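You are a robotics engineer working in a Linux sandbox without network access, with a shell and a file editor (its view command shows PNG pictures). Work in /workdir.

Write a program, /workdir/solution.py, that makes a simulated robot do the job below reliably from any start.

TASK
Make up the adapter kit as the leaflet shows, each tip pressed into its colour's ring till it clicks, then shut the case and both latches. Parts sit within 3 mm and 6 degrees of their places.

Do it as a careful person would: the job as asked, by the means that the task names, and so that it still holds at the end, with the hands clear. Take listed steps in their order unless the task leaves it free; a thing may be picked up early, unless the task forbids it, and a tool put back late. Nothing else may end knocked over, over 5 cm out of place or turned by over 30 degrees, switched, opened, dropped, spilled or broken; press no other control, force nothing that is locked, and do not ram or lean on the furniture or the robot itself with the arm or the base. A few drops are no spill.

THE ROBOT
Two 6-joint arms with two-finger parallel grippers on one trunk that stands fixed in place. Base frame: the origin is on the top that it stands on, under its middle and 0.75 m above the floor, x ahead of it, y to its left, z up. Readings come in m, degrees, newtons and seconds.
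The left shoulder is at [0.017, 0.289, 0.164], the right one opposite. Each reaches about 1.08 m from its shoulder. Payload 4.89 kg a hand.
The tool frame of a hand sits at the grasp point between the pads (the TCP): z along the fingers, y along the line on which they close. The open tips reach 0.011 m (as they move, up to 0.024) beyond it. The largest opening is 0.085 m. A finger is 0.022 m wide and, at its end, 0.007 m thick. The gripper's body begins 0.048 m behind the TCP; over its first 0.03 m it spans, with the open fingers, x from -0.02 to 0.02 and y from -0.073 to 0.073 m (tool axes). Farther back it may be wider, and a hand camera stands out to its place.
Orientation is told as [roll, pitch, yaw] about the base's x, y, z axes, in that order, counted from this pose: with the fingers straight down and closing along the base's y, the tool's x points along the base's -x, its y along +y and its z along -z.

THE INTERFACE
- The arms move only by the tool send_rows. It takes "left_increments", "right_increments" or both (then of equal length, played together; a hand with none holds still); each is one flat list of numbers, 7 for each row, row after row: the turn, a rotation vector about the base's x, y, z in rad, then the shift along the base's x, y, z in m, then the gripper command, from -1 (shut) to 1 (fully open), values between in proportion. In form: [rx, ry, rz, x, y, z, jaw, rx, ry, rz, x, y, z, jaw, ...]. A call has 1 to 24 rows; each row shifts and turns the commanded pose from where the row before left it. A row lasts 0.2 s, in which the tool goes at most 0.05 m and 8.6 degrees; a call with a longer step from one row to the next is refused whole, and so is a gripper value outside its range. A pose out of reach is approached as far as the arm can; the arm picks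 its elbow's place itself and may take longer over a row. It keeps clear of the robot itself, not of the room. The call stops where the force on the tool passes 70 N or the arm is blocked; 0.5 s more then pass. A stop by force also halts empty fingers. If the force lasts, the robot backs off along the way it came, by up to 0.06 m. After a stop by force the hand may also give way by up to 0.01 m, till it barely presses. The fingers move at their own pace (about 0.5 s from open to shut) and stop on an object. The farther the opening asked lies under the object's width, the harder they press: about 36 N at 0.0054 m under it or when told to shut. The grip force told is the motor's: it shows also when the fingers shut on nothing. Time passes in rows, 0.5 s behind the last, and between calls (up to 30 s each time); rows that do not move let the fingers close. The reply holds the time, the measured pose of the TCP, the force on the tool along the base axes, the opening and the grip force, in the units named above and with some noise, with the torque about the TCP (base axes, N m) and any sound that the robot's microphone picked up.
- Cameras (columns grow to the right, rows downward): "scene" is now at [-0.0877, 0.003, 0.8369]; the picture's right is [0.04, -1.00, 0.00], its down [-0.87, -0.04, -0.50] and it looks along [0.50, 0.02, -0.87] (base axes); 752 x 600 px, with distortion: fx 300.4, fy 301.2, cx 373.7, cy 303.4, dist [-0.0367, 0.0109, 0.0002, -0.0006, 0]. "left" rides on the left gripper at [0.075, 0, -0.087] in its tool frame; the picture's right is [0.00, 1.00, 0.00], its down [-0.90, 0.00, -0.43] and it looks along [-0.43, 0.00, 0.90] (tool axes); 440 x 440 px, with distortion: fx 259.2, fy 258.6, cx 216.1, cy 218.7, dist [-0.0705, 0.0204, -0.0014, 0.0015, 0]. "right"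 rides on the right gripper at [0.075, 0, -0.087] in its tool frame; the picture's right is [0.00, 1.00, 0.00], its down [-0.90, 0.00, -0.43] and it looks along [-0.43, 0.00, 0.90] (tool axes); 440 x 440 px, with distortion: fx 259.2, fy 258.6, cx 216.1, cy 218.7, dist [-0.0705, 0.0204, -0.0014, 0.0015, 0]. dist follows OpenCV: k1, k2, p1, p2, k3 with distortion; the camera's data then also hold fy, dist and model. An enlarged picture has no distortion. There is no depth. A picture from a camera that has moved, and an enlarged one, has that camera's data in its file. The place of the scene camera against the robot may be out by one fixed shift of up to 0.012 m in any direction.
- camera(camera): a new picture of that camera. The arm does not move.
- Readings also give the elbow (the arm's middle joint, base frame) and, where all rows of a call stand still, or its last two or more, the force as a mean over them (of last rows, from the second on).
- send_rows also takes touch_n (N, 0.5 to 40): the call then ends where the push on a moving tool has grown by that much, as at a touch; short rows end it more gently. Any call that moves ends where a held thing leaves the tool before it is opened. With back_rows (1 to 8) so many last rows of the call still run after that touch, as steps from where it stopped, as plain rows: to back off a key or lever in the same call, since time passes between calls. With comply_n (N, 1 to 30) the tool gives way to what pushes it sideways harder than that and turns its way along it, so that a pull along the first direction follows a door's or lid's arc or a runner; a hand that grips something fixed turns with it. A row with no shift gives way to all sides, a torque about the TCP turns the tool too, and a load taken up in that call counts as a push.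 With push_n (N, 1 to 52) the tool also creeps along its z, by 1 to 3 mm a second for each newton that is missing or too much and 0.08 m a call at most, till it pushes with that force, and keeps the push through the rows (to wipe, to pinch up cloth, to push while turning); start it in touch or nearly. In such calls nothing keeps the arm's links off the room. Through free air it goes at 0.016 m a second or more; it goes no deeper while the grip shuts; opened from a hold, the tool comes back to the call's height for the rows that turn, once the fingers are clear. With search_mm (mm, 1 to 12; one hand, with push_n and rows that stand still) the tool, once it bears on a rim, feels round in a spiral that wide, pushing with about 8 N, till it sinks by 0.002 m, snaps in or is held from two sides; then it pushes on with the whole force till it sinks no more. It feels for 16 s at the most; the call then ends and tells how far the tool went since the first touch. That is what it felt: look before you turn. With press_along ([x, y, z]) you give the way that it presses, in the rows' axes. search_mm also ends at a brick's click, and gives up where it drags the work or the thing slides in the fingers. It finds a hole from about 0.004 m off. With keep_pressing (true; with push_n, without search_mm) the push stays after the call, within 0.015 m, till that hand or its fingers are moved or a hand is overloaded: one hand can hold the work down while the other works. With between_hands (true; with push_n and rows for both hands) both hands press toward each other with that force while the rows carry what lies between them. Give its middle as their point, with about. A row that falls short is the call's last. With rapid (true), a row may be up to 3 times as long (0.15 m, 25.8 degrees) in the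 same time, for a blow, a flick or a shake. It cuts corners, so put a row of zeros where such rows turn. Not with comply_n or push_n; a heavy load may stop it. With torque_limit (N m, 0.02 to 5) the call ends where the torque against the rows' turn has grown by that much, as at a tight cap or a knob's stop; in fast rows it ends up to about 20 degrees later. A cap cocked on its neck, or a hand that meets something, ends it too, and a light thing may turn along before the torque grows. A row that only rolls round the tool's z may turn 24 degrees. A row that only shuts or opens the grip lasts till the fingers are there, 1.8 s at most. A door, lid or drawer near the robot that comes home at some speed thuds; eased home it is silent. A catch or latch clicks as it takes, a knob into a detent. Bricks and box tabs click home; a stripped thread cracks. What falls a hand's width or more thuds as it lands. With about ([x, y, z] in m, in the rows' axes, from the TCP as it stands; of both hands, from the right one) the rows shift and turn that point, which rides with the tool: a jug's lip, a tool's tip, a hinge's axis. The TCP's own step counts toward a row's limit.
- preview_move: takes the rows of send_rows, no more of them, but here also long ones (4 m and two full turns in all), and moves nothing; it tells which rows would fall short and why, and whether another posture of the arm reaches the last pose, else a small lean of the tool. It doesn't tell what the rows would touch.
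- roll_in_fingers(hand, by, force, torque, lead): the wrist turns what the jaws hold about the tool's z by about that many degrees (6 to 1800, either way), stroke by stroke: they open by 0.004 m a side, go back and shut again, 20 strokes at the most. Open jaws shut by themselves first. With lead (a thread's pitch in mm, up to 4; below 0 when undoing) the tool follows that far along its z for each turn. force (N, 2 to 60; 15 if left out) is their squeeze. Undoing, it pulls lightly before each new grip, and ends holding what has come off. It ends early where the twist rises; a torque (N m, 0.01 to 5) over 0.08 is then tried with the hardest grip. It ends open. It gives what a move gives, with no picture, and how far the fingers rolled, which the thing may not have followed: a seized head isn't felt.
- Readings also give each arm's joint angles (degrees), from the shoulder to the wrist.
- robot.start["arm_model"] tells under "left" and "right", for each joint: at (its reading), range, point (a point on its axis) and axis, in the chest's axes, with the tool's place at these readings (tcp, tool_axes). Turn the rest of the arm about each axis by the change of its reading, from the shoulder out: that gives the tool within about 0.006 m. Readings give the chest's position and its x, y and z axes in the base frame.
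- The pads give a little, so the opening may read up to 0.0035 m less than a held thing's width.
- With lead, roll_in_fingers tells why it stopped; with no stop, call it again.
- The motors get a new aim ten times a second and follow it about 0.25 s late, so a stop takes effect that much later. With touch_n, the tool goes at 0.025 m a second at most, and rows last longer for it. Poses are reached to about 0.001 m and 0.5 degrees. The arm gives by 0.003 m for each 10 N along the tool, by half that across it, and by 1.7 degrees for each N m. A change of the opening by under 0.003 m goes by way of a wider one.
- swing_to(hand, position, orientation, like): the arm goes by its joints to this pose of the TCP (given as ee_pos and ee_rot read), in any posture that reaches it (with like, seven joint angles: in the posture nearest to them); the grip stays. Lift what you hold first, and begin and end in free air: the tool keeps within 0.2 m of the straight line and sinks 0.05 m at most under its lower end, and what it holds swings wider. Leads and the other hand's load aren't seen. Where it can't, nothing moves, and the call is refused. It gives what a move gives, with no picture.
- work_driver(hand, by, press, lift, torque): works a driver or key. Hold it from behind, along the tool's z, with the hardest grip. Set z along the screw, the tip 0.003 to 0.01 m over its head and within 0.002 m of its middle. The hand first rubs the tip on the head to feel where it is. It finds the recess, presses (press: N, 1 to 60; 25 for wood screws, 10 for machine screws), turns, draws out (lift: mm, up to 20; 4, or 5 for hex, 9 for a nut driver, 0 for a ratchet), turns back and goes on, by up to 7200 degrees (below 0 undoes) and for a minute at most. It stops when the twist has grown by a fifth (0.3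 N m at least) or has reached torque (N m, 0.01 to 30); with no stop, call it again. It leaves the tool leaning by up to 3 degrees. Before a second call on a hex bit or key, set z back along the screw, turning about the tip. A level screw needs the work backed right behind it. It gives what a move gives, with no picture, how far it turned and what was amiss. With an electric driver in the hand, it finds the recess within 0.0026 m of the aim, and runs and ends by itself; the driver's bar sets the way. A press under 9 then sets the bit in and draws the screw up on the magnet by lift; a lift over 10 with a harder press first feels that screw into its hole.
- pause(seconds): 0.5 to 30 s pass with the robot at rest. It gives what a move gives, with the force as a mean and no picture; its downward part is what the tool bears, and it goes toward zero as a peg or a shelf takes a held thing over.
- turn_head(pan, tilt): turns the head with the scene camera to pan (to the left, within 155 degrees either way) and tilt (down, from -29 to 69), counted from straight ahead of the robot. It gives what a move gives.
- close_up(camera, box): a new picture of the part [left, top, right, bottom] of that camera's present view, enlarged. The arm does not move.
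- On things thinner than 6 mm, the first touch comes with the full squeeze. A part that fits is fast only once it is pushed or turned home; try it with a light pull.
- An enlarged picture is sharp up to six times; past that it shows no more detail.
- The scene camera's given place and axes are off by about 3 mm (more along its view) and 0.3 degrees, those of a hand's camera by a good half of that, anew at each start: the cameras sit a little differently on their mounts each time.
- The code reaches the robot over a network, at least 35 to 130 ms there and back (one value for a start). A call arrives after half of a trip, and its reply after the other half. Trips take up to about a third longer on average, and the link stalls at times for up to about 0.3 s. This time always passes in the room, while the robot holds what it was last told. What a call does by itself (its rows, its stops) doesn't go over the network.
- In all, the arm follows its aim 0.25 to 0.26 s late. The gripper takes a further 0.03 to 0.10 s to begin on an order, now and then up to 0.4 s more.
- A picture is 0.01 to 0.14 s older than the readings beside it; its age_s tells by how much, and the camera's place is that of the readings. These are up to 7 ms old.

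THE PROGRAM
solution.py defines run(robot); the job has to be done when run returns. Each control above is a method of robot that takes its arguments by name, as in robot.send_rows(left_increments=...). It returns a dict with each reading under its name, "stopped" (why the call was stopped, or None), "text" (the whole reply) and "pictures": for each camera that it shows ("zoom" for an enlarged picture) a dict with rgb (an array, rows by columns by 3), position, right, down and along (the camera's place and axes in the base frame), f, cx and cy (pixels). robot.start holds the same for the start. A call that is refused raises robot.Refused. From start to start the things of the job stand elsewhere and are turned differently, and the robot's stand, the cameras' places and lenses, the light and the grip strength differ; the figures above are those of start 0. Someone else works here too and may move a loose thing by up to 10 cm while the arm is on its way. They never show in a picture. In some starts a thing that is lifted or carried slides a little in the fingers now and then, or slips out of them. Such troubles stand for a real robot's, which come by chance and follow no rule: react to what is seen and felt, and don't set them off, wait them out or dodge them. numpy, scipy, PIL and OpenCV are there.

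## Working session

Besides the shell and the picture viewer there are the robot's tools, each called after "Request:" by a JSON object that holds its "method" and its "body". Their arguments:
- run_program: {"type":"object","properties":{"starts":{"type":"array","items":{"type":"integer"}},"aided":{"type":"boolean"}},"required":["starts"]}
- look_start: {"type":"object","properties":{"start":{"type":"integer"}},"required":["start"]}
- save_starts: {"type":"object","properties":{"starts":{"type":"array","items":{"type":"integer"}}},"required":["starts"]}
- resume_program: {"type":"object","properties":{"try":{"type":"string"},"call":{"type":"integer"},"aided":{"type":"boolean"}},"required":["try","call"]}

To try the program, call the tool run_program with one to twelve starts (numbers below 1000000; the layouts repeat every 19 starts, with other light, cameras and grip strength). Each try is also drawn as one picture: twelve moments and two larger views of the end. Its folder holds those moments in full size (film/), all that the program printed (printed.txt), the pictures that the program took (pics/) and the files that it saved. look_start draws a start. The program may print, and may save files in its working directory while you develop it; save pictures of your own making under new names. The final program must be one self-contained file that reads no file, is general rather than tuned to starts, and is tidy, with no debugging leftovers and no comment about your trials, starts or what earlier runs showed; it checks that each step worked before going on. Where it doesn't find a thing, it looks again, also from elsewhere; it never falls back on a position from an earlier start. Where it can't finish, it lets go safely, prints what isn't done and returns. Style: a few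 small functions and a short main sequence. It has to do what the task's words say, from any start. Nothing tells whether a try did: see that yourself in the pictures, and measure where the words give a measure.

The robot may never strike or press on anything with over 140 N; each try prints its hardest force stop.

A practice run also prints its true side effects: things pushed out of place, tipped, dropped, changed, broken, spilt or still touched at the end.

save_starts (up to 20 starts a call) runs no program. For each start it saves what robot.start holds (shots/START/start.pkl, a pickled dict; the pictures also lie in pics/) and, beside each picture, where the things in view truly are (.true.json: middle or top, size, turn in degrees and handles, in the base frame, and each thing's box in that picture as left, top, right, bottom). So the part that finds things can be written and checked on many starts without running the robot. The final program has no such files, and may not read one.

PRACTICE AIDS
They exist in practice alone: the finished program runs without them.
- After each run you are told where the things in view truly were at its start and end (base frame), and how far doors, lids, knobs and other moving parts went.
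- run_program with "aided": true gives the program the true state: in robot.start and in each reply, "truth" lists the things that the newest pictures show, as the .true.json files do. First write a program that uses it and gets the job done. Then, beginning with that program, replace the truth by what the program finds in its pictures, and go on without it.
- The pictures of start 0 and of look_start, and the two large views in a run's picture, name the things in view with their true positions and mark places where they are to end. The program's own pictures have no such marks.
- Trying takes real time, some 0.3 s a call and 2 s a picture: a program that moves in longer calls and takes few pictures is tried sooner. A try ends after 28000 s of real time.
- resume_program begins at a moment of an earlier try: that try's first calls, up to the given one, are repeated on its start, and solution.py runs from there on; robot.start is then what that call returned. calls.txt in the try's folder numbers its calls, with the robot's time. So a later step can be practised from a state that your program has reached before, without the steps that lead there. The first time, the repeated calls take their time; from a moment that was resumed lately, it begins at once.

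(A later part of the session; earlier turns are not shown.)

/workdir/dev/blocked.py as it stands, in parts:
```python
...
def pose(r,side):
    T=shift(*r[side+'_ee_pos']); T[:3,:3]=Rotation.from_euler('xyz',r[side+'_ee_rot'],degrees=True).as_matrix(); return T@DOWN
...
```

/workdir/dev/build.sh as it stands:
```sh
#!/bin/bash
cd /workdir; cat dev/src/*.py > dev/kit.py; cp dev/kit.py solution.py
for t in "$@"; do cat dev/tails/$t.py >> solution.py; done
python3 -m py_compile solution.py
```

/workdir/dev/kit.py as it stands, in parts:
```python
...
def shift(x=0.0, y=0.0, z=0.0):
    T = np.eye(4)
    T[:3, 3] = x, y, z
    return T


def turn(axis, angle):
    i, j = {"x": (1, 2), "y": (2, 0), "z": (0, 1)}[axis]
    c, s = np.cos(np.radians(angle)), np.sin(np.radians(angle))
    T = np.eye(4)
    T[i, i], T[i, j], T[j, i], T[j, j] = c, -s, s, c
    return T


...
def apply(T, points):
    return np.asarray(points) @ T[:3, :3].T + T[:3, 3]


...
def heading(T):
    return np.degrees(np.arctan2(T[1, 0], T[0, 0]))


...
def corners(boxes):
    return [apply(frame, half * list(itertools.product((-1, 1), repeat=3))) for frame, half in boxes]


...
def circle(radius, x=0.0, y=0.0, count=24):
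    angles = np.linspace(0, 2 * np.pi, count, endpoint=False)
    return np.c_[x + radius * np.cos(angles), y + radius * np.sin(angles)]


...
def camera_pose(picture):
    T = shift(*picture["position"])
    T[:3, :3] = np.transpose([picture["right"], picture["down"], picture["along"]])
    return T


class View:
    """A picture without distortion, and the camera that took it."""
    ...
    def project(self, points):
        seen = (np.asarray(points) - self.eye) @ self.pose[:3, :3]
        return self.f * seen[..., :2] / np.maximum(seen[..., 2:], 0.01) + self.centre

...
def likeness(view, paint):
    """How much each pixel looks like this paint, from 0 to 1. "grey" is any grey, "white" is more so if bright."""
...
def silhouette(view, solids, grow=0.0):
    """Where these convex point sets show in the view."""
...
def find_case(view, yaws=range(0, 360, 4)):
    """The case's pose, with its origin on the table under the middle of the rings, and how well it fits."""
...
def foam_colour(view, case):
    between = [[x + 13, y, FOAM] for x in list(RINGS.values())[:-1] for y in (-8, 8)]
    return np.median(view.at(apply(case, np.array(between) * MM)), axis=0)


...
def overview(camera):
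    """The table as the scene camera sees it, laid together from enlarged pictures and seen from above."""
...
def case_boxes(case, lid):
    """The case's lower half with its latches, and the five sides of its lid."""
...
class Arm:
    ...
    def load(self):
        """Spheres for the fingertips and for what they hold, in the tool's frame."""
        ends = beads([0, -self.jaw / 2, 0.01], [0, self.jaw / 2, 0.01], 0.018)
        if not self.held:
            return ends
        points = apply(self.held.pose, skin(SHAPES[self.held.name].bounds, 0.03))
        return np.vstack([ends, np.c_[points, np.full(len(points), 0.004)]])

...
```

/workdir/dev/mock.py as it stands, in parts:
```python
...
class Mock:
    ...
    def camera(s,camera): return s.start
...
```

```bash
cd /workdir/dev; cat src/30_vision.py src/32_fit.py; sed -n 1,140p src/34_find.py
```

```text
# ---------------------------------------------------------------- pictures

def camera_pose(picture):
    T = shift(*picture["position"])
    T[:3, :3] = np.transpose([picture["right"], picture["down"], picture["along"]])
    return T


class View:
    """A picture without distortion, and the camera that took it."""

    def __init__(self, rgb, pose, f, centre, covers=(), white=None):
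        self.rgb, self.pose, self.f, self.centre = np.asarray(rgb, np.float32), pose, f, np.array(centre)
        self.covers = list(covers)  # boxes that were in the way then
        self.white = white  # the foam's colour in this camera
        self.forget()

    def forget(self):
        """Drop the images that were derived from the picture."""
        self.apart, self.bright, self.blurred, self.likes = None, None, {}, {}

    @property
    def eye(self):
        return self.pose[:3, 3]

    @property
    def middle(self):
        return np.array(self.rgb.shape[1::-1]) / 2

    def project(self, points):
        seen = (np.asarray(points) - self.eye) @ self.pose[:3, :3]
        return self.f * seen[..., :2] / np.maximum(seen[..., 2:], 0.01) + self.centre

    def ray(self, pixels):
        way = (pixels - self.centre) / self.f @ self.pose[:3, :2].T + self.pose[:3, 2]
        return way / np.linalg.norm(way, axis=-1, keepdims=True)

    def at_height(self, pixels, z):
        way = self.ray(pixels)
        return self.eye + way * (z - self.eye[2]) / np.minimum(way[..., 2:], -0.05)

    def inside(self, pixels, border=2):
        return ((pixels > border) & (pixels < np.array(self.rgb.shape[1::-1]) - 1 - border)).all(-1)

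    def pixel_size(self, point):
        return (point - self.eye) @ self.pose[:3, 2] / self.f

    def smoothed(self, step):
        """The picture in a logarithmic scale, smooth enough to be sampled every so many pixels."""
        level = int(round(2 * np.log2(step)))
        if level not in self.blurred:
            self.blurred[level] = cv2.GaussianBlur(np.log(self.rgb + 25), (0, 0), 0.3 + 0.5 * 2 ** (level / 2))
        return self.blurred[level]

    def sample(self, pixels, image=None):
        image = self.rgb if image is None else image
        return cv2.remap(image, np.float32(pixels), None, cv2.INTER_LINEAR, borderMode=cv2.BORDER_REPLICATE)

    def at(self, points):
        return self.sample(self.project(points)[None])[0]


class Camera:
    """Takes enlarged pictures, and knows how it truly sits on its mount."""

    def __init__(self, robot, name):
        self.robot, self.name, self.offset, self.error, self.white = robot, name, np.zeros(3), np.eye(4), None
        picture = robot.camera(camera=name)["pictures"][name]
        self.whole = View(picture["rgb"], camera_pose(picture), picture["f"], (picture["cx"], picture["cy"]))

    def shoot(self, pose, points, covers=()):
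        """A picture that holds these points, with the camera at this pose."""
        self.whole.pose = pose
        pixels, size = self.whole.project(points), np.array(self.whole.rgb.shape[1::-1])
        span = size * np.clip((np.ptp(pixels, axis=0) / size).max(), 1 / 6, 1)
        corner = np.clip((pixels.min(0) + pixels.max(0) - span) / 2, 0, size - span)
        part = [int(v) for v in np.r_[corner, corner + span].round()]
        picture = self.robot.close_up(camera=self.name, box=part)["pictures"]["zoom"]
        return View(picture["rgb"], shift(*-self.offset) @ camera_pose(picture) @ self.error, picture["f"],
                    (picture["cx"] - 0.5, picture["cy"] - 0.5), covers, self.white)


# ---------------------------------------------------------------- fitting shapes to pictures

def outline(shape, pose, view, pitch, covers=()):
    """Points on the visible outlines of a shape, their normals in the picture, and their pieces' numbers."""
    points, normals, owners = [], [], []
    for number, piece in enumerate(shape.pieces):
        pixels = view.project(apply(pose, piece))
        order = cv2.convexHull(np.float32(pixels), returnPoints=False)[:, 0]
        order = np.r_[order, order[0]]
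        sides = np.diff(pixels[order], axis=0)
        lengths = np.linalg.norm(sides, axis=1) + 1e-9
        ends = np.cumsum(lengths)
        along = np.arange(0.5, ends[-1] * view.pixel_size(pose[:3, 3]) / pitch) * pitch / view.pixel_size(pose[:3, 3])
        side = np.minimum(np.searchsorted(ends, along), len(ends) - 1)
        back = ((ends[side] - along) / lengths[side])[:, None]
        points.append(piece[order[side]] * back + piece[order[side + 1]] * (1 - back))
        normals.append((sides / lengths[:, None])[side, ::-1] * [1, -1])
        owners.append(np.full(len(side), number))
    points, normals, owners = np.vstack(points), np.vstack(normals), np.concatenate(owners)
    placed = apply(pose, points)
    seen = view.inside(view.project(placed)) & ~hidden(view.eye, placed, view.covers + list(covers))
    seen &= ~shape.hides(apply(inverse(pose), view.eye), points)
    return points[seen], normals[seen], owners[seen]


def nearest_edges(view, pixels, normals, reach):
    """For each pixel, how far along its normal the likeliest edge lies, and how clear that edge is."""
    step = max(reach / 10, 0.7)
    offsets = np.arange(-13, 14) * step
    image = view.smoothed(step)
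    colours = view.sample(pixels[:, None] + normals[:, None] * offsets[:, None], image)
    across = view.sample(pixels[:, None] + normals[:, None] * offsets[:, None]
                         + (normals[:, ::-1] * [1, -1] * 2 * step)[:, None], image) - colours
    slope = np.linalg.norm(colours[:, 2:] - colours[:, :-2], axis=2)
    slope = np.maximum(slope - 0.7 * np.linalg.norm(across, axis=2)[:, 1:-1], 0)
    before, here, after = slope[:, :-2], slope[:, 1:-1], slope[:, 2:]
    liking = np.sqrt(here) * (here >= before) * (here > after) * np.exp(-(offsets[2:-2] / reach) ** 2)
    rows, best = np.arange(len(pixels)), liking.argmax(1)
    before, here, after = before[rows, best], here[rows, best], after[rows, best]
    finer = np.clip((after - before) / (2 * (2 * here - before - after) + 1e-9), -0.5, 0.5)
    return offsets[2:-2][best] + finer * step, here ** 2 / (here ** 2 + 0.06 ** 2) * (liking[rows, best] > 0)


def fit(shape, views, poses, spread, reaches, covers=()):
    """Bring the shape's outlines onto the edges in the views.

    poses(v) gives its pose in each view for the unknowns v, which are expected within their spread.
    Returns v, and for each view the share of the outline that lies on an edge.
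    """
    v, spread = np.zeros(len(spread)), np.array(spread)
    pitch = max(np.linalg.norm(np.ptp(shape.points, axis=0)) / 70, 0.8 * MM)
    for reach in reaches:
        marks = []
        for view, pose in zip(views, poses(v)):
            points, normals, _ = outline(shape, pose, view, pitch, covers)
            size = view.pixel_size(pose[:3, 3])
            pixels, span = view.project(apply(pose, points)), max(reach * MM / size, 2.0)
            offsets, clear = nearest_edges(view, pixels, normals, span) if len(points) else (np.zeros(0),) * 2
            marks.append((points, normals, pixels + normals * offsets[:, None], clear, span / 3))

        def misses(u):
            return [((view.project(apply(pose, points)) - edges) * normals).sum(1) / tolerance
                    for view, pose, (points, normals, edges, _, tolerance) in zip(views, poses(u), marks)]

        start = np.concatenate(misses(v))
        slopes = np.transpose([(np.concatenate(misses(v + 0.01 * d)) - start) * 100 for d in np.diag(spread)])
        clear, move = np.concatenate([mark[3] for mark in marks]), np.zeros(len(v))
        for width in (9, 3, 1, 1):
            weights = 0.1 * clear / (1 + (start + slopes @ move) ** 2 / width) ** 2
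            move = -np.linalg.solve((slopes.T * weights) @ slopes + np.eye(len(v)),
                                    (slopes.T * weights) @ start + v / spread)
        v = v + move * spread
    return v, [(mark[3] * np.exp(-miss ** 2 / 2)).sum() / (len(miss) + 5) for mark, miss in zip(marks, misses(v))]


FLAT = (0.02, 0.02, 1e-6, 1e-6, 1e-6, 0.2)  # it lies flat at a known height
FREE = (0.02, 0.02, 0.02, 0.4, 0.4, 0.4)


def refine(shape, pose, views, spread=FREE, reaches=(3, 2, 1.3, 0.8, 0.6), covers=()):
    """The pose near the given one that suits the views best, and how well it suits each."""
    v, shares = fit(shape, views, lambda u: [changed(pose, u)] * len(views), spread, reaches, covers)
    return changed(pose, v), shares


# ---------------------------------------------------------------- recognising things

def unlikeness(view, paints):
    """How far each pixel's hue is from the nearest of these paints."""
    if view.apart is None:
        blur = max(0.4 * MM / view.pixel_size(view.at_height(view.middle, 0)), 0.8)
        rgb = cv2.GaussianBlur(view.rgb, (0, 0), blur) / np.float32(view.white) + 0.01
        hue, view.bright = rgb / rgb.sum(2, keepdims=True), rgb.max(2)
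        view.apart = {name: np.uint8(np.linalg.norm(hue - np.float32(colour) / sum(colour), axis=2).clip(0, 0.5) * 500)
                      for name, colour in PAINT.items()}
    return np.min([view.apart[name] for name in paints], axis=0) / np.float32(500)


def likeness(view, paint):
    """How much each pixel looks like this paint, from 0 to 1. "grey" is any grey, "white" is more so if bright."""
    if paint not in view.likes:
        own = {"black": ["white"], "grey": ["white"], "wood": ["wood", "shade"]}.get(paint, [paint])
        near, other = unlikeness(view, own), unlikeness(view, set(PAINT) - {"black", *own})
        like = ramp(other / (near + other + 1e-6), 0.35, 0.7)
        if paint == "black":
            like = ramp(near, 0.2, 0.1) * ramp(view.bright, 0.7, 0.45)
        if paint == "white":
            like *= 0.55 * ramp(view.bright, 0.3, 0.6) + 0.45 * ramp(view.bright, 1.0, 1.5)
        view.likes = {paint: like}
    return view.likes[paint]


def ramp(values, zero, one):
    return np.clip((values - zero) / (one - zero), 0, 1)


def silhouette(view, solids, grow=0.0):
    """Where these convex point sets show in the view."""
    mask = np.zeros(view.rgb.shape[:2], np.uint8)
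    for points in solids:
        if view.pixel_size(points).min() * view.f < 0.01:  # it reaches behind the camera
            continue
        hull = cv2.convexHull(np.int32(view.project(points).clip(-9999, 9999).round()))
        cv2.fillConvexPoly(mask, hull, 1)
        if grow:
            cv2.polylines(mask, [hull], True, 1, int(2 * grow / view.pixel_size(points[0])) + 1)
    return mask > 0


def match(view, image, drawing, z, pitch, yaws, border=0):
    """The score and pose of the best place in the image for a drawing of something flat at height z."""
    corners = np.array([view.at_height(2 * view.middle * c, z) for c in ((0, 0), (1, 0), (1, 1), (0, 1))])
    centre = view.at_height(view.middle, z)
    corners = centre + (corners - centre).clip(-0.6, 0.6)
    image = cv2.GaussianBlur(np.float32(image), (0, 0), pitch / view.pixel_size(centre) / 2)
    square, found = np.float32([[0, 0], [20, 0], [20, 20], [0, 20]]), []
    for yaw in yaws:
        turned, half = apply(turn("z", -yaw), corners), (np.array(drawing.shape[1::-1]) - 1) / 2
        frame = turn("z", yaw) @ shift(*turned.min(0) - np.r_[half * pitch / 2, 0])
        size = np.maximum(np.ptp(turned, axis=0)[:2] / pitch + half, 2 * half + 1).astype(int)
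        near = apply(inverse(frame), centre)[:2] / pitch + square
        seen = view.project(apply(frame, np.c_[near * pitch, [0] * 4]))
        warp = cv2.getPerspectiveTransform(np.float32(seen), np.float32(near))
        top = cv2.warpPerspective(image, warp, tuple(size), borderValue=border)
        _, score, _, at = cv2.minMaxLoc(cv2.matchTemplate(top, drawing, cv2.TM_CCORR))
        found.append((score, frame @ shift(*(at + half) * pitch)))
    return max(found, key=lambda f: f[0])


def patch(length, width, pitch, moat=3, band=6):
    """A drawing that scores 1 on a rectangle of this size (mm) with nothing like it around."""
    reach = [int((side / 2 + moat + band) * MM / pitch) for side in (width, length)]
    y, x = np.mgrid[-reach[0]:reach[0] + 1, -reach[1]:reach[1] + 1] * pitch / MM
    out = np.maximum(abs(x) - length / 2, abs(y) - width / 2)
    return np.float32((out <= 0) / (out <= 0).sum() - 2 * (out > moat) / (out > moat).sum())


def find_case(view, yaws=range(0, 360, 4)):
    """The case's pose, with its origin on the table under the middle of the rings, and how well it fits."""
    y, x = np.mgrid[-5:6, -45:46] * 3.0
    drawing = np.zeros((11, 91, 3), np.float32)
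    for colour, middle in RINGS.items():
        disc, rim = np.hypot(x - middle, y) < 9.5, abs(np.hypot(x - middle, y) - 13) < 2
        drawing += (disc / disc.sum() - rim / rim.sum())[..., None] * np.log(np.add(PAINT[colour], 0.3) / 1.3)
    _, pose = match(view, np.log(view.rgb + 25), drawing, FOAM * MM, 3 * MM, yaws, (4.5,) * 3)
    pose, (share,) = refine(RING_ROW, shift(z=-FOAM * MM) @ pose, [view], FLAT, (6, 4, 2.5, 1.5, 1))
    return pose, share


def find_shut_case(view, near):
    """The same for the case with its lid down."""
    starts = [shift(x, y) @ near for x, y in itertools.product((-0.012, 0, 0.012), repeat=2)]
    fits = [refine(SHUT_CASE, start, [view], FLAT, (8, 5, 3, 2, 1.3)) for start in starts]
    pose, (share,) = max(fits, key=lambda f: f[1])
    return pose, share


def find_mounting(views, near):
    """The case's pose, the error in a hand camera's mounting, and the views that agree with the case's pose in each."""
    finds = [(view, *find_case(view, heading(near) + np.arange(-4, 5, 2))) for view in views]
    views, cases, _ = zip(*[find for find in finds if find[2] > 0.2] or finds)
    spread, marks = np.array(FLAT + (0.003,) * 6), RING_ROW.points[::48]

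    def poses(v):
        return [view.pose @ inverse(view.pose @ twist(v[6:])) @ changed(cases[0], v[:6]) for view in views]

    def misses(u):
        return np.r_[u, np.ravel([view.project(apply(pose, marks)) - view.project(apply(case, marks))
                                  for view, pose, case in zip(views, poses(u * spread), cases)])]

    start = least_squares(misses, np.zeros(12), loss="soft_l1").x * spread
    v, shares = fit(RING_ROW, views, lambda u: poses(start + u), spread, (3, 2, 1.3, 1, 0.8))
    good = [(view, pose) for view, pose, share in zip(views, poses(start + v), shares) if share > 0.45]
    return changed(cases[0], (start + v)[:6]), twist((start + v)[6:]), good


def foam_colour(view, case):
    between = [[x + 13, y, FOAM] for x in list(RINGS.values())[:-1] for y in (-8, 8)]
    return np.median(view.at(apply(case, np.array(between) * MM)), axis=0)


def rims(view, mask, scale):
    """A smaller view that tells, for 16 outward ways, how well each pixel would do as the rim of the masked thing."""
    angles, finer = np.radians(np.arange(16) * 22.5), min(2 * scale, 1)
    image = cv2.resize(view.smoothed(1 / finer), None, fx=finer, fy=finer, interpolation=cv2.INTER_AREA)
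    mask = cv2.resize(np.float32(mask), None, fx=scale, fy=scale, interpolation=cv2.INTER_AREA)
    (down, right), layers = np.gradient(image, axis=(0, 1)), []
    for c, s in zip(np.cos(angles), np.sin(angles)):
        slope = np.linalg.norm(c * right + s * down, axis=2) - 2 * np.linalg.norm(s * right - c * down, axis=2)
        edge = cv2.dilate(np.float32(1 - 1 / (1 + (slope.clip(0) / 0.025) ** 2)), np.ones((3, 3)))
        edge = cv2.GaussianBlur(cv2.resize(edge, mask.shape[::-1], interpolation=cv2.INTER_AREA), (0, 0), 0.6)
        inner, outer = (ndimage.shift(mask, (way * s, way * c), order=1, mode="nearest") for way in (2, -2))
        layers.append(np.pad(edge + 0.7 * inner - 0.5 * outer, 99))
    return View(layers, view.pose, view.f * scale, (view.centre + 0.5) * scale + 98.5)


def votes(shape, view, rim, near, turns, places):
    """For each turn, how well the shape's outline suits the view at each of the places around this point."""
    offsets = np.rint(rim.project(places) - rim.project(near)).astype(int).clip(-45, 45)
    low, size = offsets.min(0), np.ptp(offsets, axis=0) + 1
    windows, cells = sliding_window_view(rim.rgb, size[::-1], (1, 2)), (offsets - low) @ [1, size[0]]
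    for rotation in turns:
        points, normals, _ = outline(shape, shift(*near) @ rotation, view, 2.5 * rim.pixel_size(near))
```

```bash
cd /workdir/dev; export OMP_NUM_THREADS=1; cat > overviews.py <<'E'
"""Load the overviews of a run from its pics."""
import sys; sys.path.insert(0,'/workdir/dev')
from kit import *
import json,glob,os
def pic(f):
    d=json.load(open(f.replace('.png','.json'))); d['rgb']=cv2.imread(f)[:,:,::-1]; return d
class Cam:
    def __init__(s,files):
        s.files=list(files); p=pic(s.files[0]); s.whole=View(p['rgb'],camera_pose(p),p['f'],(0,0))
    def shoot(s,*a):
        p=pic(s.files.pop(0)); return View(p['rgb'],camera_pose(p),p['f'],(p['cx']-.5,p['cy']-.5))
def overviews(run):
    fs=[f for f in sorted(glob.glob(f'{run}/pics/*_zoom.png')) if json.load(open(f.replace('.png','.json')))['position'][2]>0.7]
    k=0
    while k+6<=len(fs):
        ids=[int(os.path.basename(f)[:3]) for f in fs[k:k+6]]
        if ids[-1]-ids[0]==5: yield ids[0],overview(Cam(fs[k:k+6])); k+=6
        else: k+=1
E
cat > /tmp/a.py <<'E'
import sys; sys.path.insert(0,'/workdir/dev')
from overviews import *
import time
def find_lid(view, case):
    like = likeness(view, "case") - 0.5
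    sc={a: like[silhouette(view, corners(case_boxes(case, a)[1]))].sum() for a in range(0,121,3)}
    return max(sc,key=sc.get),sc
for run in sys.argv[1:]:
  white=None
  for i,v in overviews(run):
    case,share=find_case(v)
    white=foam_colour(v,case) if white is None else white
    v.white=white
    t=time.time(); a,sc=find_lid(v,case)
    print(run[-12:],i,np.round(case[:2,3]*1000),round(heading(case)),round(share,2),a,round(time.time()-t,1),[int(sc[k]/1000) for k in (0,30,69,87,99,108,117)])
    cv2.imwrite(f'/workdir/out/like_{i}.png',np.hstack([v.rgb[:,400:1200,::-1]*1.5,np.dstack([likeness(v,'case')[:,400:1200]*255]*3)]).clip(0,255).astype('uint8'))
E
python3 /tmp/a.py /workdir/runs/036_start104; ls -d /workdir/runs/*_start{9,28,47}
```

```text
036_start104 7 [285. 136.] 165 0.63 108 0.6 [-70, -68, -36, -6, 17, 27, 12]
036_start104 452 [242. 145.] 167 0.55 108 0.6 [-68, -67, -33, -3, 19, 31, 17]
036_start104 478 [271.  87.] 148 0.55 108 0.6 [-69, -69, -39, -9, 15, 24, 12]
036_start104 528 [271.  87.] 148 0.53 105 0.7 [-69, -69, -39, -9, 15, 21, 8]
036_start104 539 [271.  87.] 148 0.53 105 0.6 [-69, -69, -39, -9, 15, 21, 8]
036_start104 550 [271.  87.] 148 0.53 105 0.6 [-69, -69, -39, -9, 15, 21, 9]
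/workdir/runs/016_start9
/workdir/runs/023_start9
/workdir/runs/024_start9
/workdir/runs/027_start9
/workdir/runs/028_start9
/workdir/runs/030_start9
/workdir/runs/031_start9
/workdir/runs/032_start9
/workdir/runs/033_start9
/workdir/runs/034_start28
/workdir/runs/034_start47
```

```bash
cd /workdir/runs; for r in 032_start9 033_start9 034_start28 034_start47; do echo == $r; f=$(find $r -name log.txt); grep -n -E "swing_lid|tip_lid|push_case" $f | head -20; done; grep -l "swing_lid (_,[78]" */log.txt */*/log.txt 2>/dev/null; cd /workdir/dev; export OMP_NUM_THREADS=1; python3 /tmp/a.py /workdir/runs/034_start28 /workdir/runs/034_start47 /workdir/runs/033_start9 /workdir/runs/032_start9
```

```text
== 032_start9
== 033_start9
292: 303  631 tip_lid (_,(white),_) -> False 
398: 386  940 swing_lid (_,88) -> True 
401: 390  945 tip_lid (_,(black,green),_) -> True 15s
425: 403  970 tip_lid (_,(green),_) -> False 6s
429: 403  970 push_case (_,_) -> False 22s
435: 403  970 tip_lid (_,(green),_) -> False 6s
439: 403  970 push_case (_,_) -> False 20s
445: 403  970 tip_lid (_,(green),_) -> False 5s
449: 403  970 push_case (_,_) -> False 20s
455: 403  970 tip_lid (_,(green),_) -> False 5s
459: 403  970 push_case (_,_) -> False 21s
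466: 410 1016 swing_lid (_,0) -> True 
== 034_start28
332: 323  761 tip_lid (_,(white),_) -> False 
525: 449 1459 tip_lid (_,(green),_) -> False 22s
535: 462 1543 push_case (_,_) -> True 52s
589: 501 1771 swing_lid (_,0) -> True 
== 034_start47
519: 609 1231 tip_lid (_,(white),_) -> False 
033_start9/log.txt
/034_start28 7 [297. 117.] 165 0.79 105 0.6 [-70, -67, -34, -3, 20, 27, 12]
/034_start28 515 [255. 127.] 168 0.66 105 0.7 [-68, -65, -31, -1, 22, 29, 15]
/034_start47 7 [289. 133.] 165 0.74 108 0.6 [-71, -69, -36, -6, 15, 21, 6]
/034_start47 222 [288. 133.] 165 0.74 108 0.6 [-70, -69, -36, -6, 15, 22, 7]
/034_start47 251 [288. 133.] 165 0.73 108 0.6 [-70, -69, -36, -6, 15, 22, 7]
/034_start47 262 [288. 133.] 165 0.73 108 0.6 [-70, -69, -36, -6, 15, 22, 7]
/034_start47 292 [288. 133.] 165 0.73 108 0.6 [-70, -69, -36, -6, 15, 22, 7]
/034_start47 303 [288. 133.] 165 0.73 108 0.6 [-70, -69, -36, -6, 15, 22, 7]
/034_start47 332 [288. 133.] 165 0.73 108 0.6 [-70, -69, -36, -6, 15, 22, 7]
/034_start47 344 [288. 133.] 165 0.73 108 0.6 [-70, -69, -36, -6, 15, 22, 7]
/034_start47 374 [288. 133.] 165 0.73 108 0.6 [-71, -69, -36, -6, 15, 22, 7]
/034_start47 390 [287. 133.] 165 0.52 108 0.6 [-71, -69, -36, -6, 16, 22, 7]
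/034_start47 493 [288. 133.] 165 0.73 108 0.6 [-71, -69, -36, -6, 15, 21, 6]
/034_start47 520 [288. 133.] 165 0.64 108 0.6 [-71, -69, -36, -6, 15, 21, 6]
/034_start47 633 [285. 132.] 165 0.68 108 0.6 [-70, -68, -35, -5, 15, 21, 7]
/034_start47 670 [285. 132.] 165 0.67 108 0.6 [-70, -68, -35, -5, 15, 22, 7]
s/033_start9 7 [295. 121.] 165 0.8 108 0.6 [-69, -67, -34, -4, 20, 33, 18]
s/032_start9 7 [295. 121.] 165 0.8 108 0.6 [-69, -67, -34, -4, 21, 33, 18]
s/032_start9 229 [287. 123.] 165 0.81 108 0.6 [-69, -66, -33, -3, 21, 34, 18]
```

```bash
cd /workdir/runs/033_start9; sed -n 385,425p log.txt | cut -c1-220; sed -n 459,475p log.txt | cut -c1-220; ls -la; cat /workdir/dev/texts.py; cd /workdir/dev; python3 - <<'E'
import pickle
s,calls=pickle.load(open('/workdir/runs/033_start9/tape.pkl','rb'))
for i,(n,k,c) in enumerate(calls):
    if i>375:
        for t in c.get('truth') or []:
            if 'lid' in t['name'] and 'kit' in t['name']: print(i+1,n,{a:b for a,b in t.items() if a not in('box','size')})
E
```

```text
 380  898 choose (_,black) -> (None,False) 25s
 380  898 choose (_,green) -> (None,False) 5s
 380  898 choose (_,black) -> (None,False) 25s
 380  898 choose (_,green) -> (None,False) 5s
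 380  898 choose (_,black) -> (None,False) 25s
 380  898 choose (_,green) -> (None,False) 4s
 380  898 next_move (_,(black,green)) -> (None,None,False) 88s
 380  898 choose (_,black) -> (Plan(right 0.7+1.0+2.3 p20 w12 o26),True) 
 380  898 choose (_,green) -> (None,False) 5s
 380  898 choose (_,black) -> (Plan(left 0.9+1.3+1.0 p10 w12 o26),True) 
 380  898 choose (_,green) -> (None,False) 6s
 384  937     play r 11 {'touch_n': 3} True miss [-0.4, 0.4, 0.9] F [0.7, 0.8, 0.6] open 0.0003
 384  937 lower (right,[216.7 -157.2 194.2 y-105 t180],3) -> 0.001 
 386  940 swing_lid (_,88) -> True 
 390  945     fit measure_case case [0.1, 0.1, -0.0] [0.0, 0.0, 0.0] [0.8, 0.83] truth-belief [0.1, 0.1] yaw 166.0/165.4
 390  945 measure_case (_) -> None 
 390  945 tip_lid (_,(black,green),_) -> True 15s
 390  945 choose (_,black) -> (Plan(right 0.7+1.1+2.3 p20 w12 o26),True) 
 390  945 next_move (_,(black,green)) -> (black,Plan(right 0.7+1.1+2.3 p20 w12 o26),True) 
 392  951     fit shows black [0.2, 0.3, 0.0] [-0.0, 0.0, 0.5] [0.69] 
 392  951     rate black 0.58
 394  955     play r 11 {'touch_n': 3} True miss [0.3, 0.2, -0.8] F [-0.7, -0.6, 0.3] open 0.0261
 394  955 lower (right,[294.3 -122.6 39.1 y-88 t160],3) -> -0.001 
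 396  957 take (_,black,Plan(right 0.7+1.1+2.3 p20 w12 o26)) -> None 
 397  962 carry (right,black,[58.095, 22.336, 98.802, 110.118, 73.205, -123.981]) -> None 
 398  962     fit line_up case [0.3, 0.8, -0.0] [-0.0, -0.0, 0.2] [0.79] truth-belief [0.0, -0.0] yaw 166.0/165.4
 398  962     hand black [0.0, 0.0, 0.0] 
 398  962 in_hand (right,black,_) -> None 
 400  967     send_rows {'touch_n': 10} stopped: stopped in row 16 (right hand): the force on the tool changed by as much as was asked ['heard: snap']
 400  967     play r 16 {'touch_n': 10} False miss [0.2, 0.0, 3.5] F [0.6, -0.6, 0.6] open 0.0124
 400  967 lower (right,[177.8 155.5 47.1 y0 t160],10) -> 0.001 
 400  967 press_in (right,black,[177.8 155.5 47.1 y0 t160]) -> True 
 403  970     fit shows black [0.2, 0.3, 1.0] [0.3, -0.9, 0.0] [0.65] 
 403  970     rate black 0.52
 403  970 seat_part (_,right,black,_) -> None 
 403  970 choose (_,green) -> (None,False) 5s
 403  970 choose (_,green) -> (None,False) 5s
 403  970 choose (_,green) -> (None,False) 5s
 403  970 next_move (_,(green)) -> (None,None,False) 16s
 403  970 choose (_,green) -> (None,False) 6s
 403  970 tip_lid (_,(green),_) -> False 6s
 403  970 push_case (_,_) -> False 21s
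 403  970 GIVEUP ['green']
 403  970 pack (_,..) -> None 381s
 406 1007     play r 11 {'touch_n': 3} True miss [-0.5, 0.8, 0.1] F [-0.1, -0.3, 0.6] open 0.0001
 406 1007 lower (right,[230.5 -101.6 228.7 y-105 t180],3) -> 0.0 
 409 1014     play r 13 {'touch_n': 8} True miss [-0.1, 1.3, 3.1] F [-0.1, 1.5, 7.7] open 0.0001
 409 1014 lower (right,[289.6 126.0 87.7 y-105 t180],8) -> 0.0 
 410 1016 swing_lid (_,0) -> True 
 413 1022     play r 11 {'touch_n': 3} True miss [0.4, -0.2, -2.8] F [0.7, 0.0, 1.3] open 0.0001
 413 1022 lower (right,[378.2 188.8 27.5 y-105 t180],3) -> -0.003 
 415 1026     send_rows {} stopped: None ['heard: click']
 417 1028 shut_latch (_,-80) -> True 
 420 1033     play r 11 {'touch_n': 3} True miss [-0.2, -1.0, -2.0] F [-0.5, -0.4, 0.0] open 0.0001
 420 1033 lower (right,[233.0 226.5 27.5 y-105 t180],3) -> -0.002 
 422 1037     send_rows {} stopped: None ['heard: click']
 424 1040 shut_latch (_,80) -> True 
total 31748
drwxr-xr-x   4 agent agent     4096 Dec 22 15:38 .
drwxr-xr-x 142 agent agent     4096 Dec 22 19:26 ..
-rw-r--r--   1 agent agent     9083 Jan  1  1970 calls.txt
drwxr-xr-x   2 agent agent     4096 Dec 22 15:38 film
-rw-r--r--   1 agent agent  1192699 Jan  1  1970 film.png
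-rw-r--r--   1 agent agent    36013 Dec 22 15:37 log.txt
drwxr-xr-x   2 agent agent    12288 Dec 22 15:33 pics
-rw-r--r--   1 agent agent      216 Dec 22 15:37 printed.txt
-rw-r--r--   1 agent agent   100478 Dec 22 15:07 solution.py
-rw-r--r--   1 agent agent 31133084 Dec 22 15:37 tape.pkl
"python3 texts.py RUN calls...: the replies' text"
import sys,pickle
st,calls=pickle.load(open(f'/workdir/runs/{sys.argv[1]}/tape.pkl','rb'))
for k in map(int,sys.argv[2:]):
    n,a,r=calls[k-1]; side='left' if 'left_increments' in a else 'right'
    print(k,n,{x:(y if 'incr' not in x else len(y)//7) for x,y in a.items()}); print('   ',' | '.join(l for l in r['text'].splitlines() if not l.startswith(('right' if side=='left' else 'left','chest','head','truth')) and len(l)<600)[:1100])
```

```bash
cd /workdir; cat > solution.py <<'E'
def run(robot):
    def lid(reply):
        return [(t['name'], {k: v for k, v in t.items() if k not in ('box', 'size', 'name')}) for t in reply.get('truth') or [] if 'lid' in t['name']]
    print(robot.start.get('time'), robot.start.get('right_ee_pos'), robot.start.get('left_ee_pos'))
    for k in range(7):
        for side in ('right', 'left'):
            r = robot.camera(camera=side)
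            print(k, side, len(r.get('truth') or []), lid(r))
        print(robot.pause(seconds=5 if k < 2 else 25)['time'])
    robot.camera(camera='scene')
E
```

```text
(no output)
```

Request:
{"method": "resume_program", "body": {"try": "036_start104", "call": 377, "aided": true}}

```text
start 104: the program ran to its end; ended at 1097 s after 22 calls; force stops 0; side effects: none; picture: runs/037_start104/film.png
truly, at the start (base frame, m): kit case middle [0.275, 0.067, 0.011], turned 165.0 degrees; white power brick middle [0.425, 0.309, 0.019], turned -88.0 degrees; tied white lead middle [0.356, 0.304, 0.016], turned -91.0 degrees; black car plug middle [0.27, 0.336, 0.016], turned 93.0 degrees; slant pin mains head middle [0.451, -0.211, 0.028], turned -69.0 degrees; round pin mains head middle [0.383, -0.178, 0.041], turned -90.0 degrees; flat pin mains head middle [0.307, -0.409, 0.018], turned 131.0 degrees; three pin mains head middle [0.395, -0.391, 0.021], turned -154.0 degrees; white barrel tip middle [0.454, -0.375, 0.006], turned 179.0 degrees; yellow barrel tip middle [0.43, -0.443, 0.017], turned -159.0 degrees; orange barrel tip middle [0.425, -0.106, 0.017], turned 118.0 degrees; red barrel tip middle [0.465, -0.054, 0.017], turned 119.0 degrees; purple barrel tip middle [0.21, -0.22, 0.017], turned -146.0 degrees; blue barrel tip middle [0.201, -0.19, 0.017], turned -77.0 degrees; teal barrel tip middle [0.205, -0.27, 0.017], turned -123.0 degrees; green barrel tip middle [0.395, -0.11, 0.006], turned 176.0 degrees
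truly, at the end (base frame, m): kit case middle [0.272, 0.068, 0.011], turned 165.0 degrees; white power brick middle [0.324, -0.003, 0.023], turned 165.0 degrees; tied white lead middle [0.191, 0.032, 0.02], turned 166.0 degrees; black car plug middle [0.179, 0.103, 0.02], turned 165.0 degrees; slant pin mains head middle [0.237, 0.087, 0.027], turned 165.0 degrees; round pin mains head middle [0.383, 0.049, 0.033], turned 165.0 degrees; flat pin mains head middle [0.285, 0.074, 0.026], turned 165.0 degrees; three pin mains head middle [0.334, 0.062, 0.029], turned 164.0 degrees; white barrel tip middle [0.401, 0.098, 0.026], turned 128.0 degrees; yellow barrel tip middle [0.376, 0.104, 0.026], turned -151.0 degrees; orange barrel tip middle [0.351, 0.111, 0.026], turned 100.0 degrees; red barrel tip middle [0.326, 0.117, 0.026], turned 104.0 degrees; pink barrel tip middle [0.301, 0.124, 0.026], turned -84.0 degrees; purple barrel tip middle [0.275, 0.131, 0.026], turned -159.0 degrees; blue barrel tip middle [0.25, 0.137, 0.026], turned 163.0 degrees; teal barrel tip middle [0.225, 0.144, 0.026], turned 162.0 degrees
957.6 [0.232, -0.0807, 0.2875] [0.177, 0.2339, 0.6073]
0 right 16 []
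0 left 16 []
963.2
1 right 16 []
1 left 16 []
968.9
2 right 16 []
2 left 16 []
994.6
3 right 16 []
3 left 16 []
1020.3
4 right 16 []
4 left 16 []
1046.0
5 right 16 []
5 left 16 []
1071.7
6 right 16 []
6 left 16 []
1097.4
```

```bash
cd /workdir/dev; ./build.sh; wc -l ../solution.py; cd /workdir/runs/037_start104; ls . pics film | tr '\n' ' '; python3 - <<'E'
import cv2,numpy as np,glob
fs=sorted(glob.glob('pics/*_right.png'))[-8:]
print(fs)
ims=[np.clip(cv2.imread(f)*1.5,0,255).astype('uint8') for f in fs]
for im,f in zip(ims,fs): cv2.putText(im,f[5:8],(3,16),0,0.6,(0,0,255),2)
while len(ims)<8: ims.append(ims[0]*0)
cv2.imwrite('/workdir/out/o.png',np.vstack([np.hstack(ims[:4]),np.hstack(ims[4:])]))
E
```

```text
1879 ../solution.py
.: calls.txt film film.png pics printed.txt solution.py  film: 00_0s.png 01_41s.png 02_79s.png 03_131s.png 04_178s.png 05_261s.png 06_329s.png 07_460s.png 08_573s.png 09_838s.png 10_1020s.png 11_1097s.png  pics: 427_right.json 427_right.png 428_left.json 428_left.png 430_right.json 430_right.png 431_left.json 431_left.png 433_right.json 433_right.png 434_left.json 434_left.png 436_right.json 436_right.png 437_left.json 437_left.png 440_right.json 440_right.png 441_left.json 441_left.png 443_right.json 443_right.png 444_left.json 444_left.png 446_right.json 446_right.png 447_left.json 447_left.png 450_scene.json 450_scene.png ['pics/427_right.png', 'pics/430_right.png', 'pics/433_right.png', 'pics/436_right.png', 'pics/440_right.png', 'pics/443_right.png', 'pics/446_right.png']
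```

View /workdir/out/o.png

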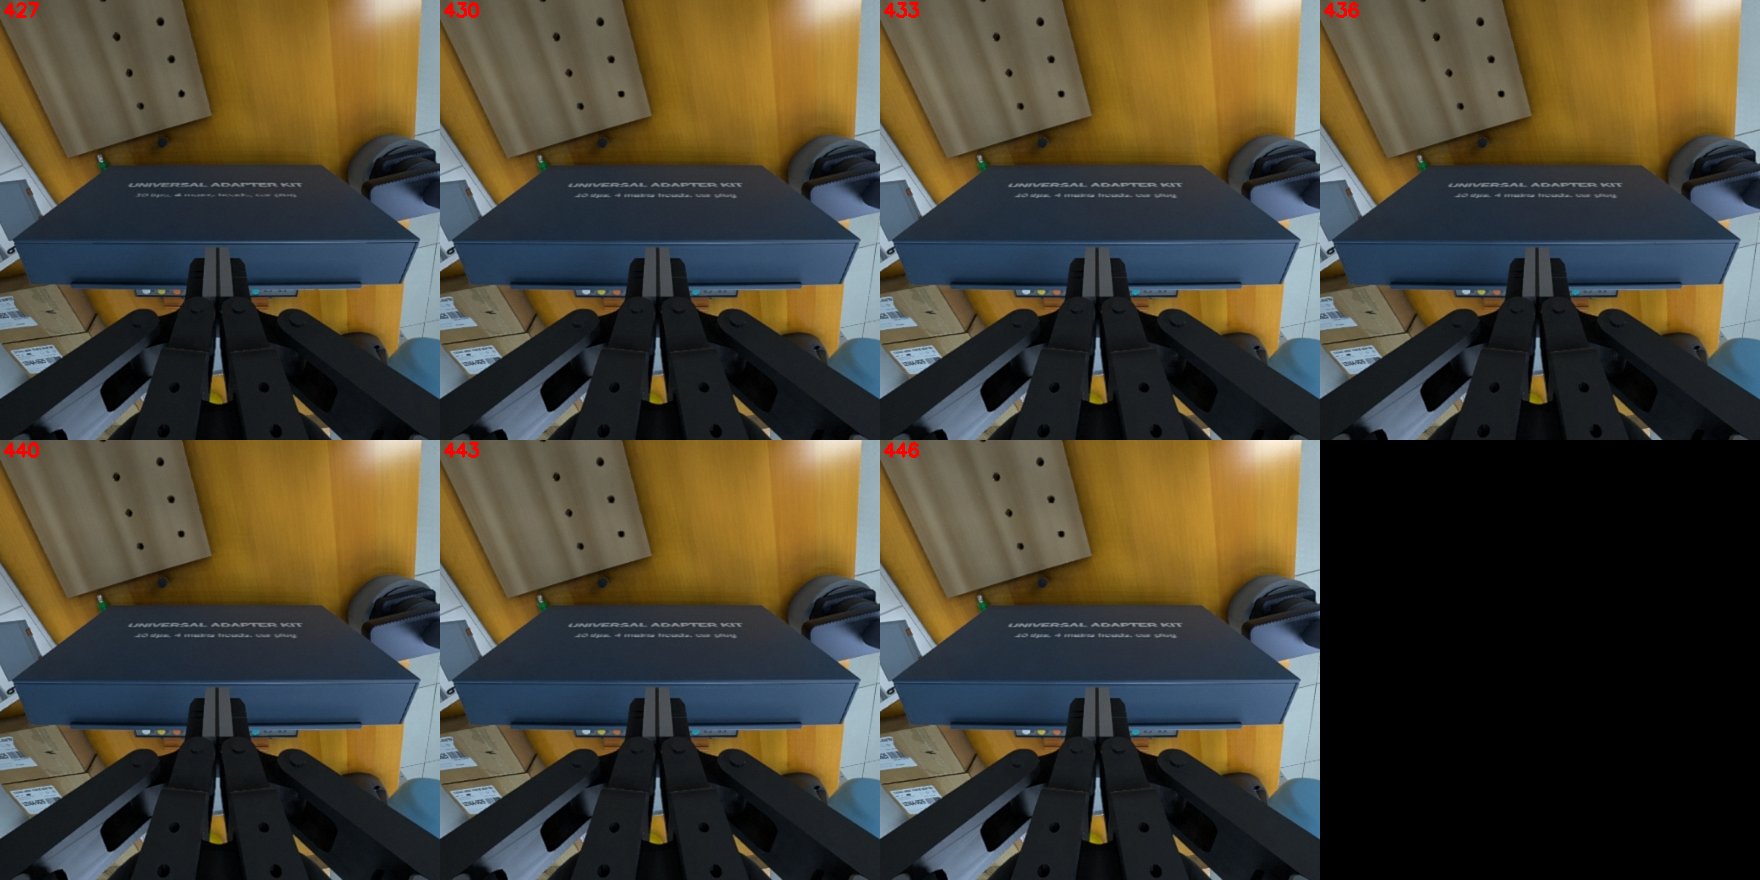

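```bash
cd /workdir/runs/036_start104; python3 - <<'E'
import cv2,numpy as np,glob
ims=[]
for i in (427,429,431,437):
    im=np.clip(cv2.imread(f'pics/{i}_zoom.png')*1.6,0,255).astype('uint8'); im=cv2.resize(im,(440,440)); cv2.putText(im,str(i),(3,16),0,0.6,(0,0,255),2); ims.append(im)
cv2.imwrite('/workdir/out/o.png',np.hstack(ims))
E
cd /workdir/dev; cat evalflow.py mock.py | head -150; ls /workdir/off /workdir/dev/off 2>/dev/null | head -40 | tr '\n' ' '
```

```text
"offline run of the whole sequence with perfect sight"
import sys,time,traceback
from mock import *
from multiprocessing import Pool
cv2.setNumThreads(1)
def one(s):
    w=world(f'off/{s}',s); R=w.robot; out=[]; R.floor=0; calls=[0]; t0=time.process_time()
    if s==9: w.parts['green']=shift(0.395,-0.11,0.006)@turn('z',176+90)@turn('y',90)@shift(z=0.005)
    send=R.send_rows
    def sr(**k):
        r=send(**k); r['text']='heard: click snap'; calls[0]+=1
        for a in SIDES: r[a+'_opening']=max(r[a+'_opening'],R.floor)
        return r
    R.send_rows=sr
    def tk(world,name,plan):
        R.floor=plan.grip.width
        if world.daring: out.append('daring '+name)
        return TAKE(world,name,plan)
    def ins(self,name,near,wide=False):
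        views=[]
        for _ in range(2): views.append(self.look(around(name,near),views))
        return Fit(1,name,near,FLAT)
    World.look_over=lambda s:out.append('look_over'); World.measure_case=lambda s:out.append('measure')
    kit.take=tk; World.shows=lambda *a:True; World.inspect=ins; kit.rate=lambda *a:1; kit.refine=lambda sh,p,*a,**k:(p,[1]); kit.print=lambda *a:out.append(' '.join(map(str,a)))
    Arm.lower=lambda self,goal,force,slow=8,beyond=0: LOWER(self,goal,force,slow,0)
    try:
        for n in ORDER:
            try: w.inspect(n,w.parts[n])
            except Trouble as e: out.append(f'inspect {n}: {e}')
        rows0=R.rows
        for names in LEAFLET:
            try: pack(w,names)
            except Trouble as e:
                out.append('FAILED '+str([n for n in names if n not in w.packed]))
                for n in names:
                    if n not in w.packed: w.parts[n]=w.case@seat(n); w.clicked.add(n)
        R.floor=0; assert swing_lid(w,0)
        for x in (-80,80): assert shut_latch(w,x)
        for a in w.arms: a.park()
    except Exception as e: out.append(traceback.format_exc()[-600:])
    print(s,f'cpu {time.process_time()-t0:.0f}s rows {rows0}+{R.rows-rows0} calls {calls[0]}',dict(collections.Counter(out)),flush=True)
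TAKE,LOWER=kit.take,Arm.lower
if __name__=='__main__': Pool(2,maxtasksperchild=1).map(one,[int(a) for a in sys.argv[1:]] or range(19),1)
from common import *
import kit
from kit import *
class Mock:
    def __init__(s,start):
        s.start=load_start(start); s.T={}; s.jaw={}; s.rows=0
        for a in SIDES:
            T=shift(*s.start[a+'_ee_pos']); T[:3,:3]=Rot.from_euler('xyz',s.start[a+'_ee_rot'],degrees=True).as_matrix(); s.T[a]=T@DOWN; s.jaw[a]=0.085
    def camera(s,camera): return s.start
    def send_rows(s,**k):
        r=dict(stopped=None,text='')
        for a in SIDES:
            for row in np.reshape(k.get(a+'_increments',[]),(-1,7)):
                assert np.linalg.norm(row[:3])<np.radians(8.6) and np.linalg.norm(row[3:6])<0.05,row
                s.T[a]=changed(s.T[a],np.r_[row[3:6],row[:3]]); s.jaw[a]=(row[6]+1)*0.0425; s.rows+=1
            r[a+'_ee_pos']=s.T[a][:3,3]; r[a+'_ee_rot']=Rot.from_matrix((s.T[a]@DOWN)[:3,:3]).as_euler('xyz',degrees=True); r[a+'_opening']=s.jaw[a]; r[a+'_wrist_force']=[0,0,0]
        return r
def world(run,start=None):
    start=int(run.split('start')[1]) if start is None else start
    D=pickle.load(open(glob.glob(f'/workdir/runs/{run}/**/world.pkl',recursive=True)[0],'rb')); R=Mock(start%19); w=World(R); w.robot=R
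    for a in w.arms: a.park(); a.shoot=lambda pts,past_load=0,a=a: View(np.zeros((4,4,3)),a.pose@a.lens,1,(0,0))
    w.case,w.parts,w.stands,w.clutter=D["case"],D['parts'],D['stands'],View(*D['clutter']); w.home=w.case
    return w
```

View /workdir/out/o.png

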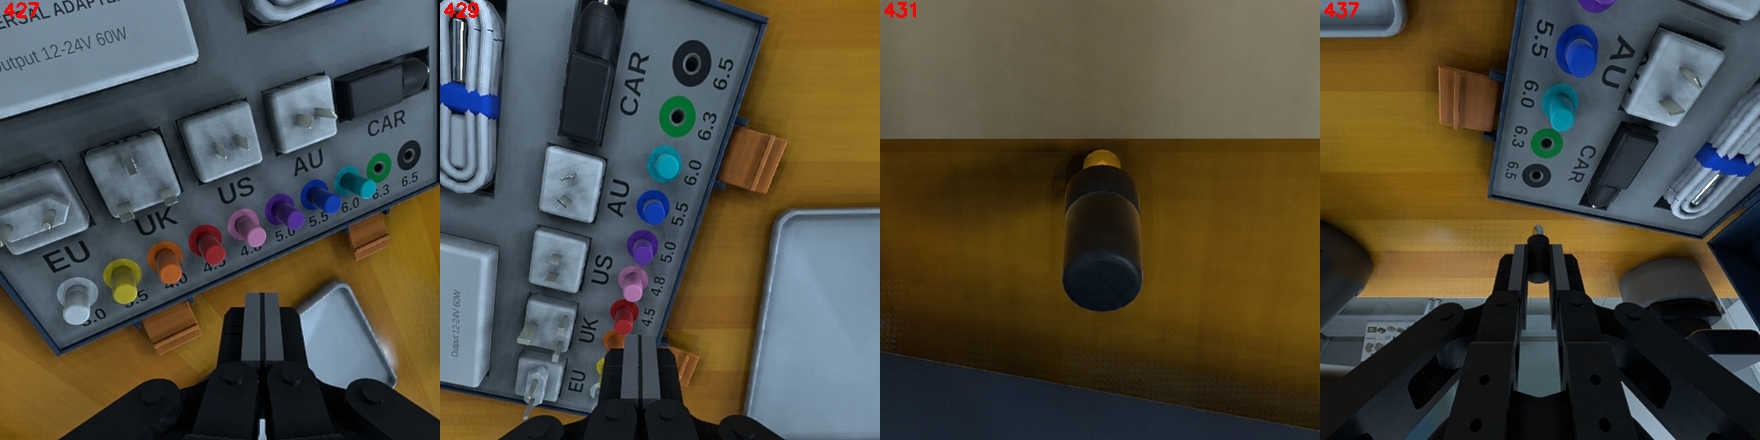

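```bash
cd /workdir/dev; export OMP_NUM_THREADS=1; cat > /tmp/b.py <<'E'
import sys; sys.path.insert(0,'/workdir/dev')
from overviews import *
run='/workdir/runs/036_start104/pics/'
def view(i):
    p=pic(run+f'{i:03d}_zoom.png'); return View(p['rgb'],camera_pose(p),p['f'],(p['cx']-.5,p['cy']-.5))
case,sh=find_case(view(429),np.arange(155,175,2)); print(case[:3,3],heading(case),sh)
ims=[]
for i in (431,437):
    v=view(i); im=np.ascontiguousarray(cv2.resize(np.clip(v.rgb[:,:,::-1]*1.8,0,255).astype('uint8'),None,fx=2,fy=2))
    for a,c in ((88,(0,255,0)),(108,(0,0,255))):
        H=case@shift(0,0.1665,0.022)@turn('x',-a)
        P=np.array(list(itertools.product((-0.143,0.143),(-0.196,-0.002),(0,0.041))))
        for p,q in itertools.combinations(P,2):
            if (p!=q).sum()==1:
                L=apply(H,np.linspace(p,q,100)); L=L[((L-v.eye)@v.pose[:3,2])>0.02]
                for u in v.project(L)*2:
                    if abs(u).max()<3000: cv2.circle(im,tuple(int(x) for x in u),1,c,-1)
    ims.append(im)
cv2.imwrite('/workdir/out/o.png',np.hstack(ims))
E
python3 /tmp/b.py
```

```text
[2.90807223e-01 1.26562002e-01 3.24918187e-11] 165.26383061235146 0.6750081795118946
```

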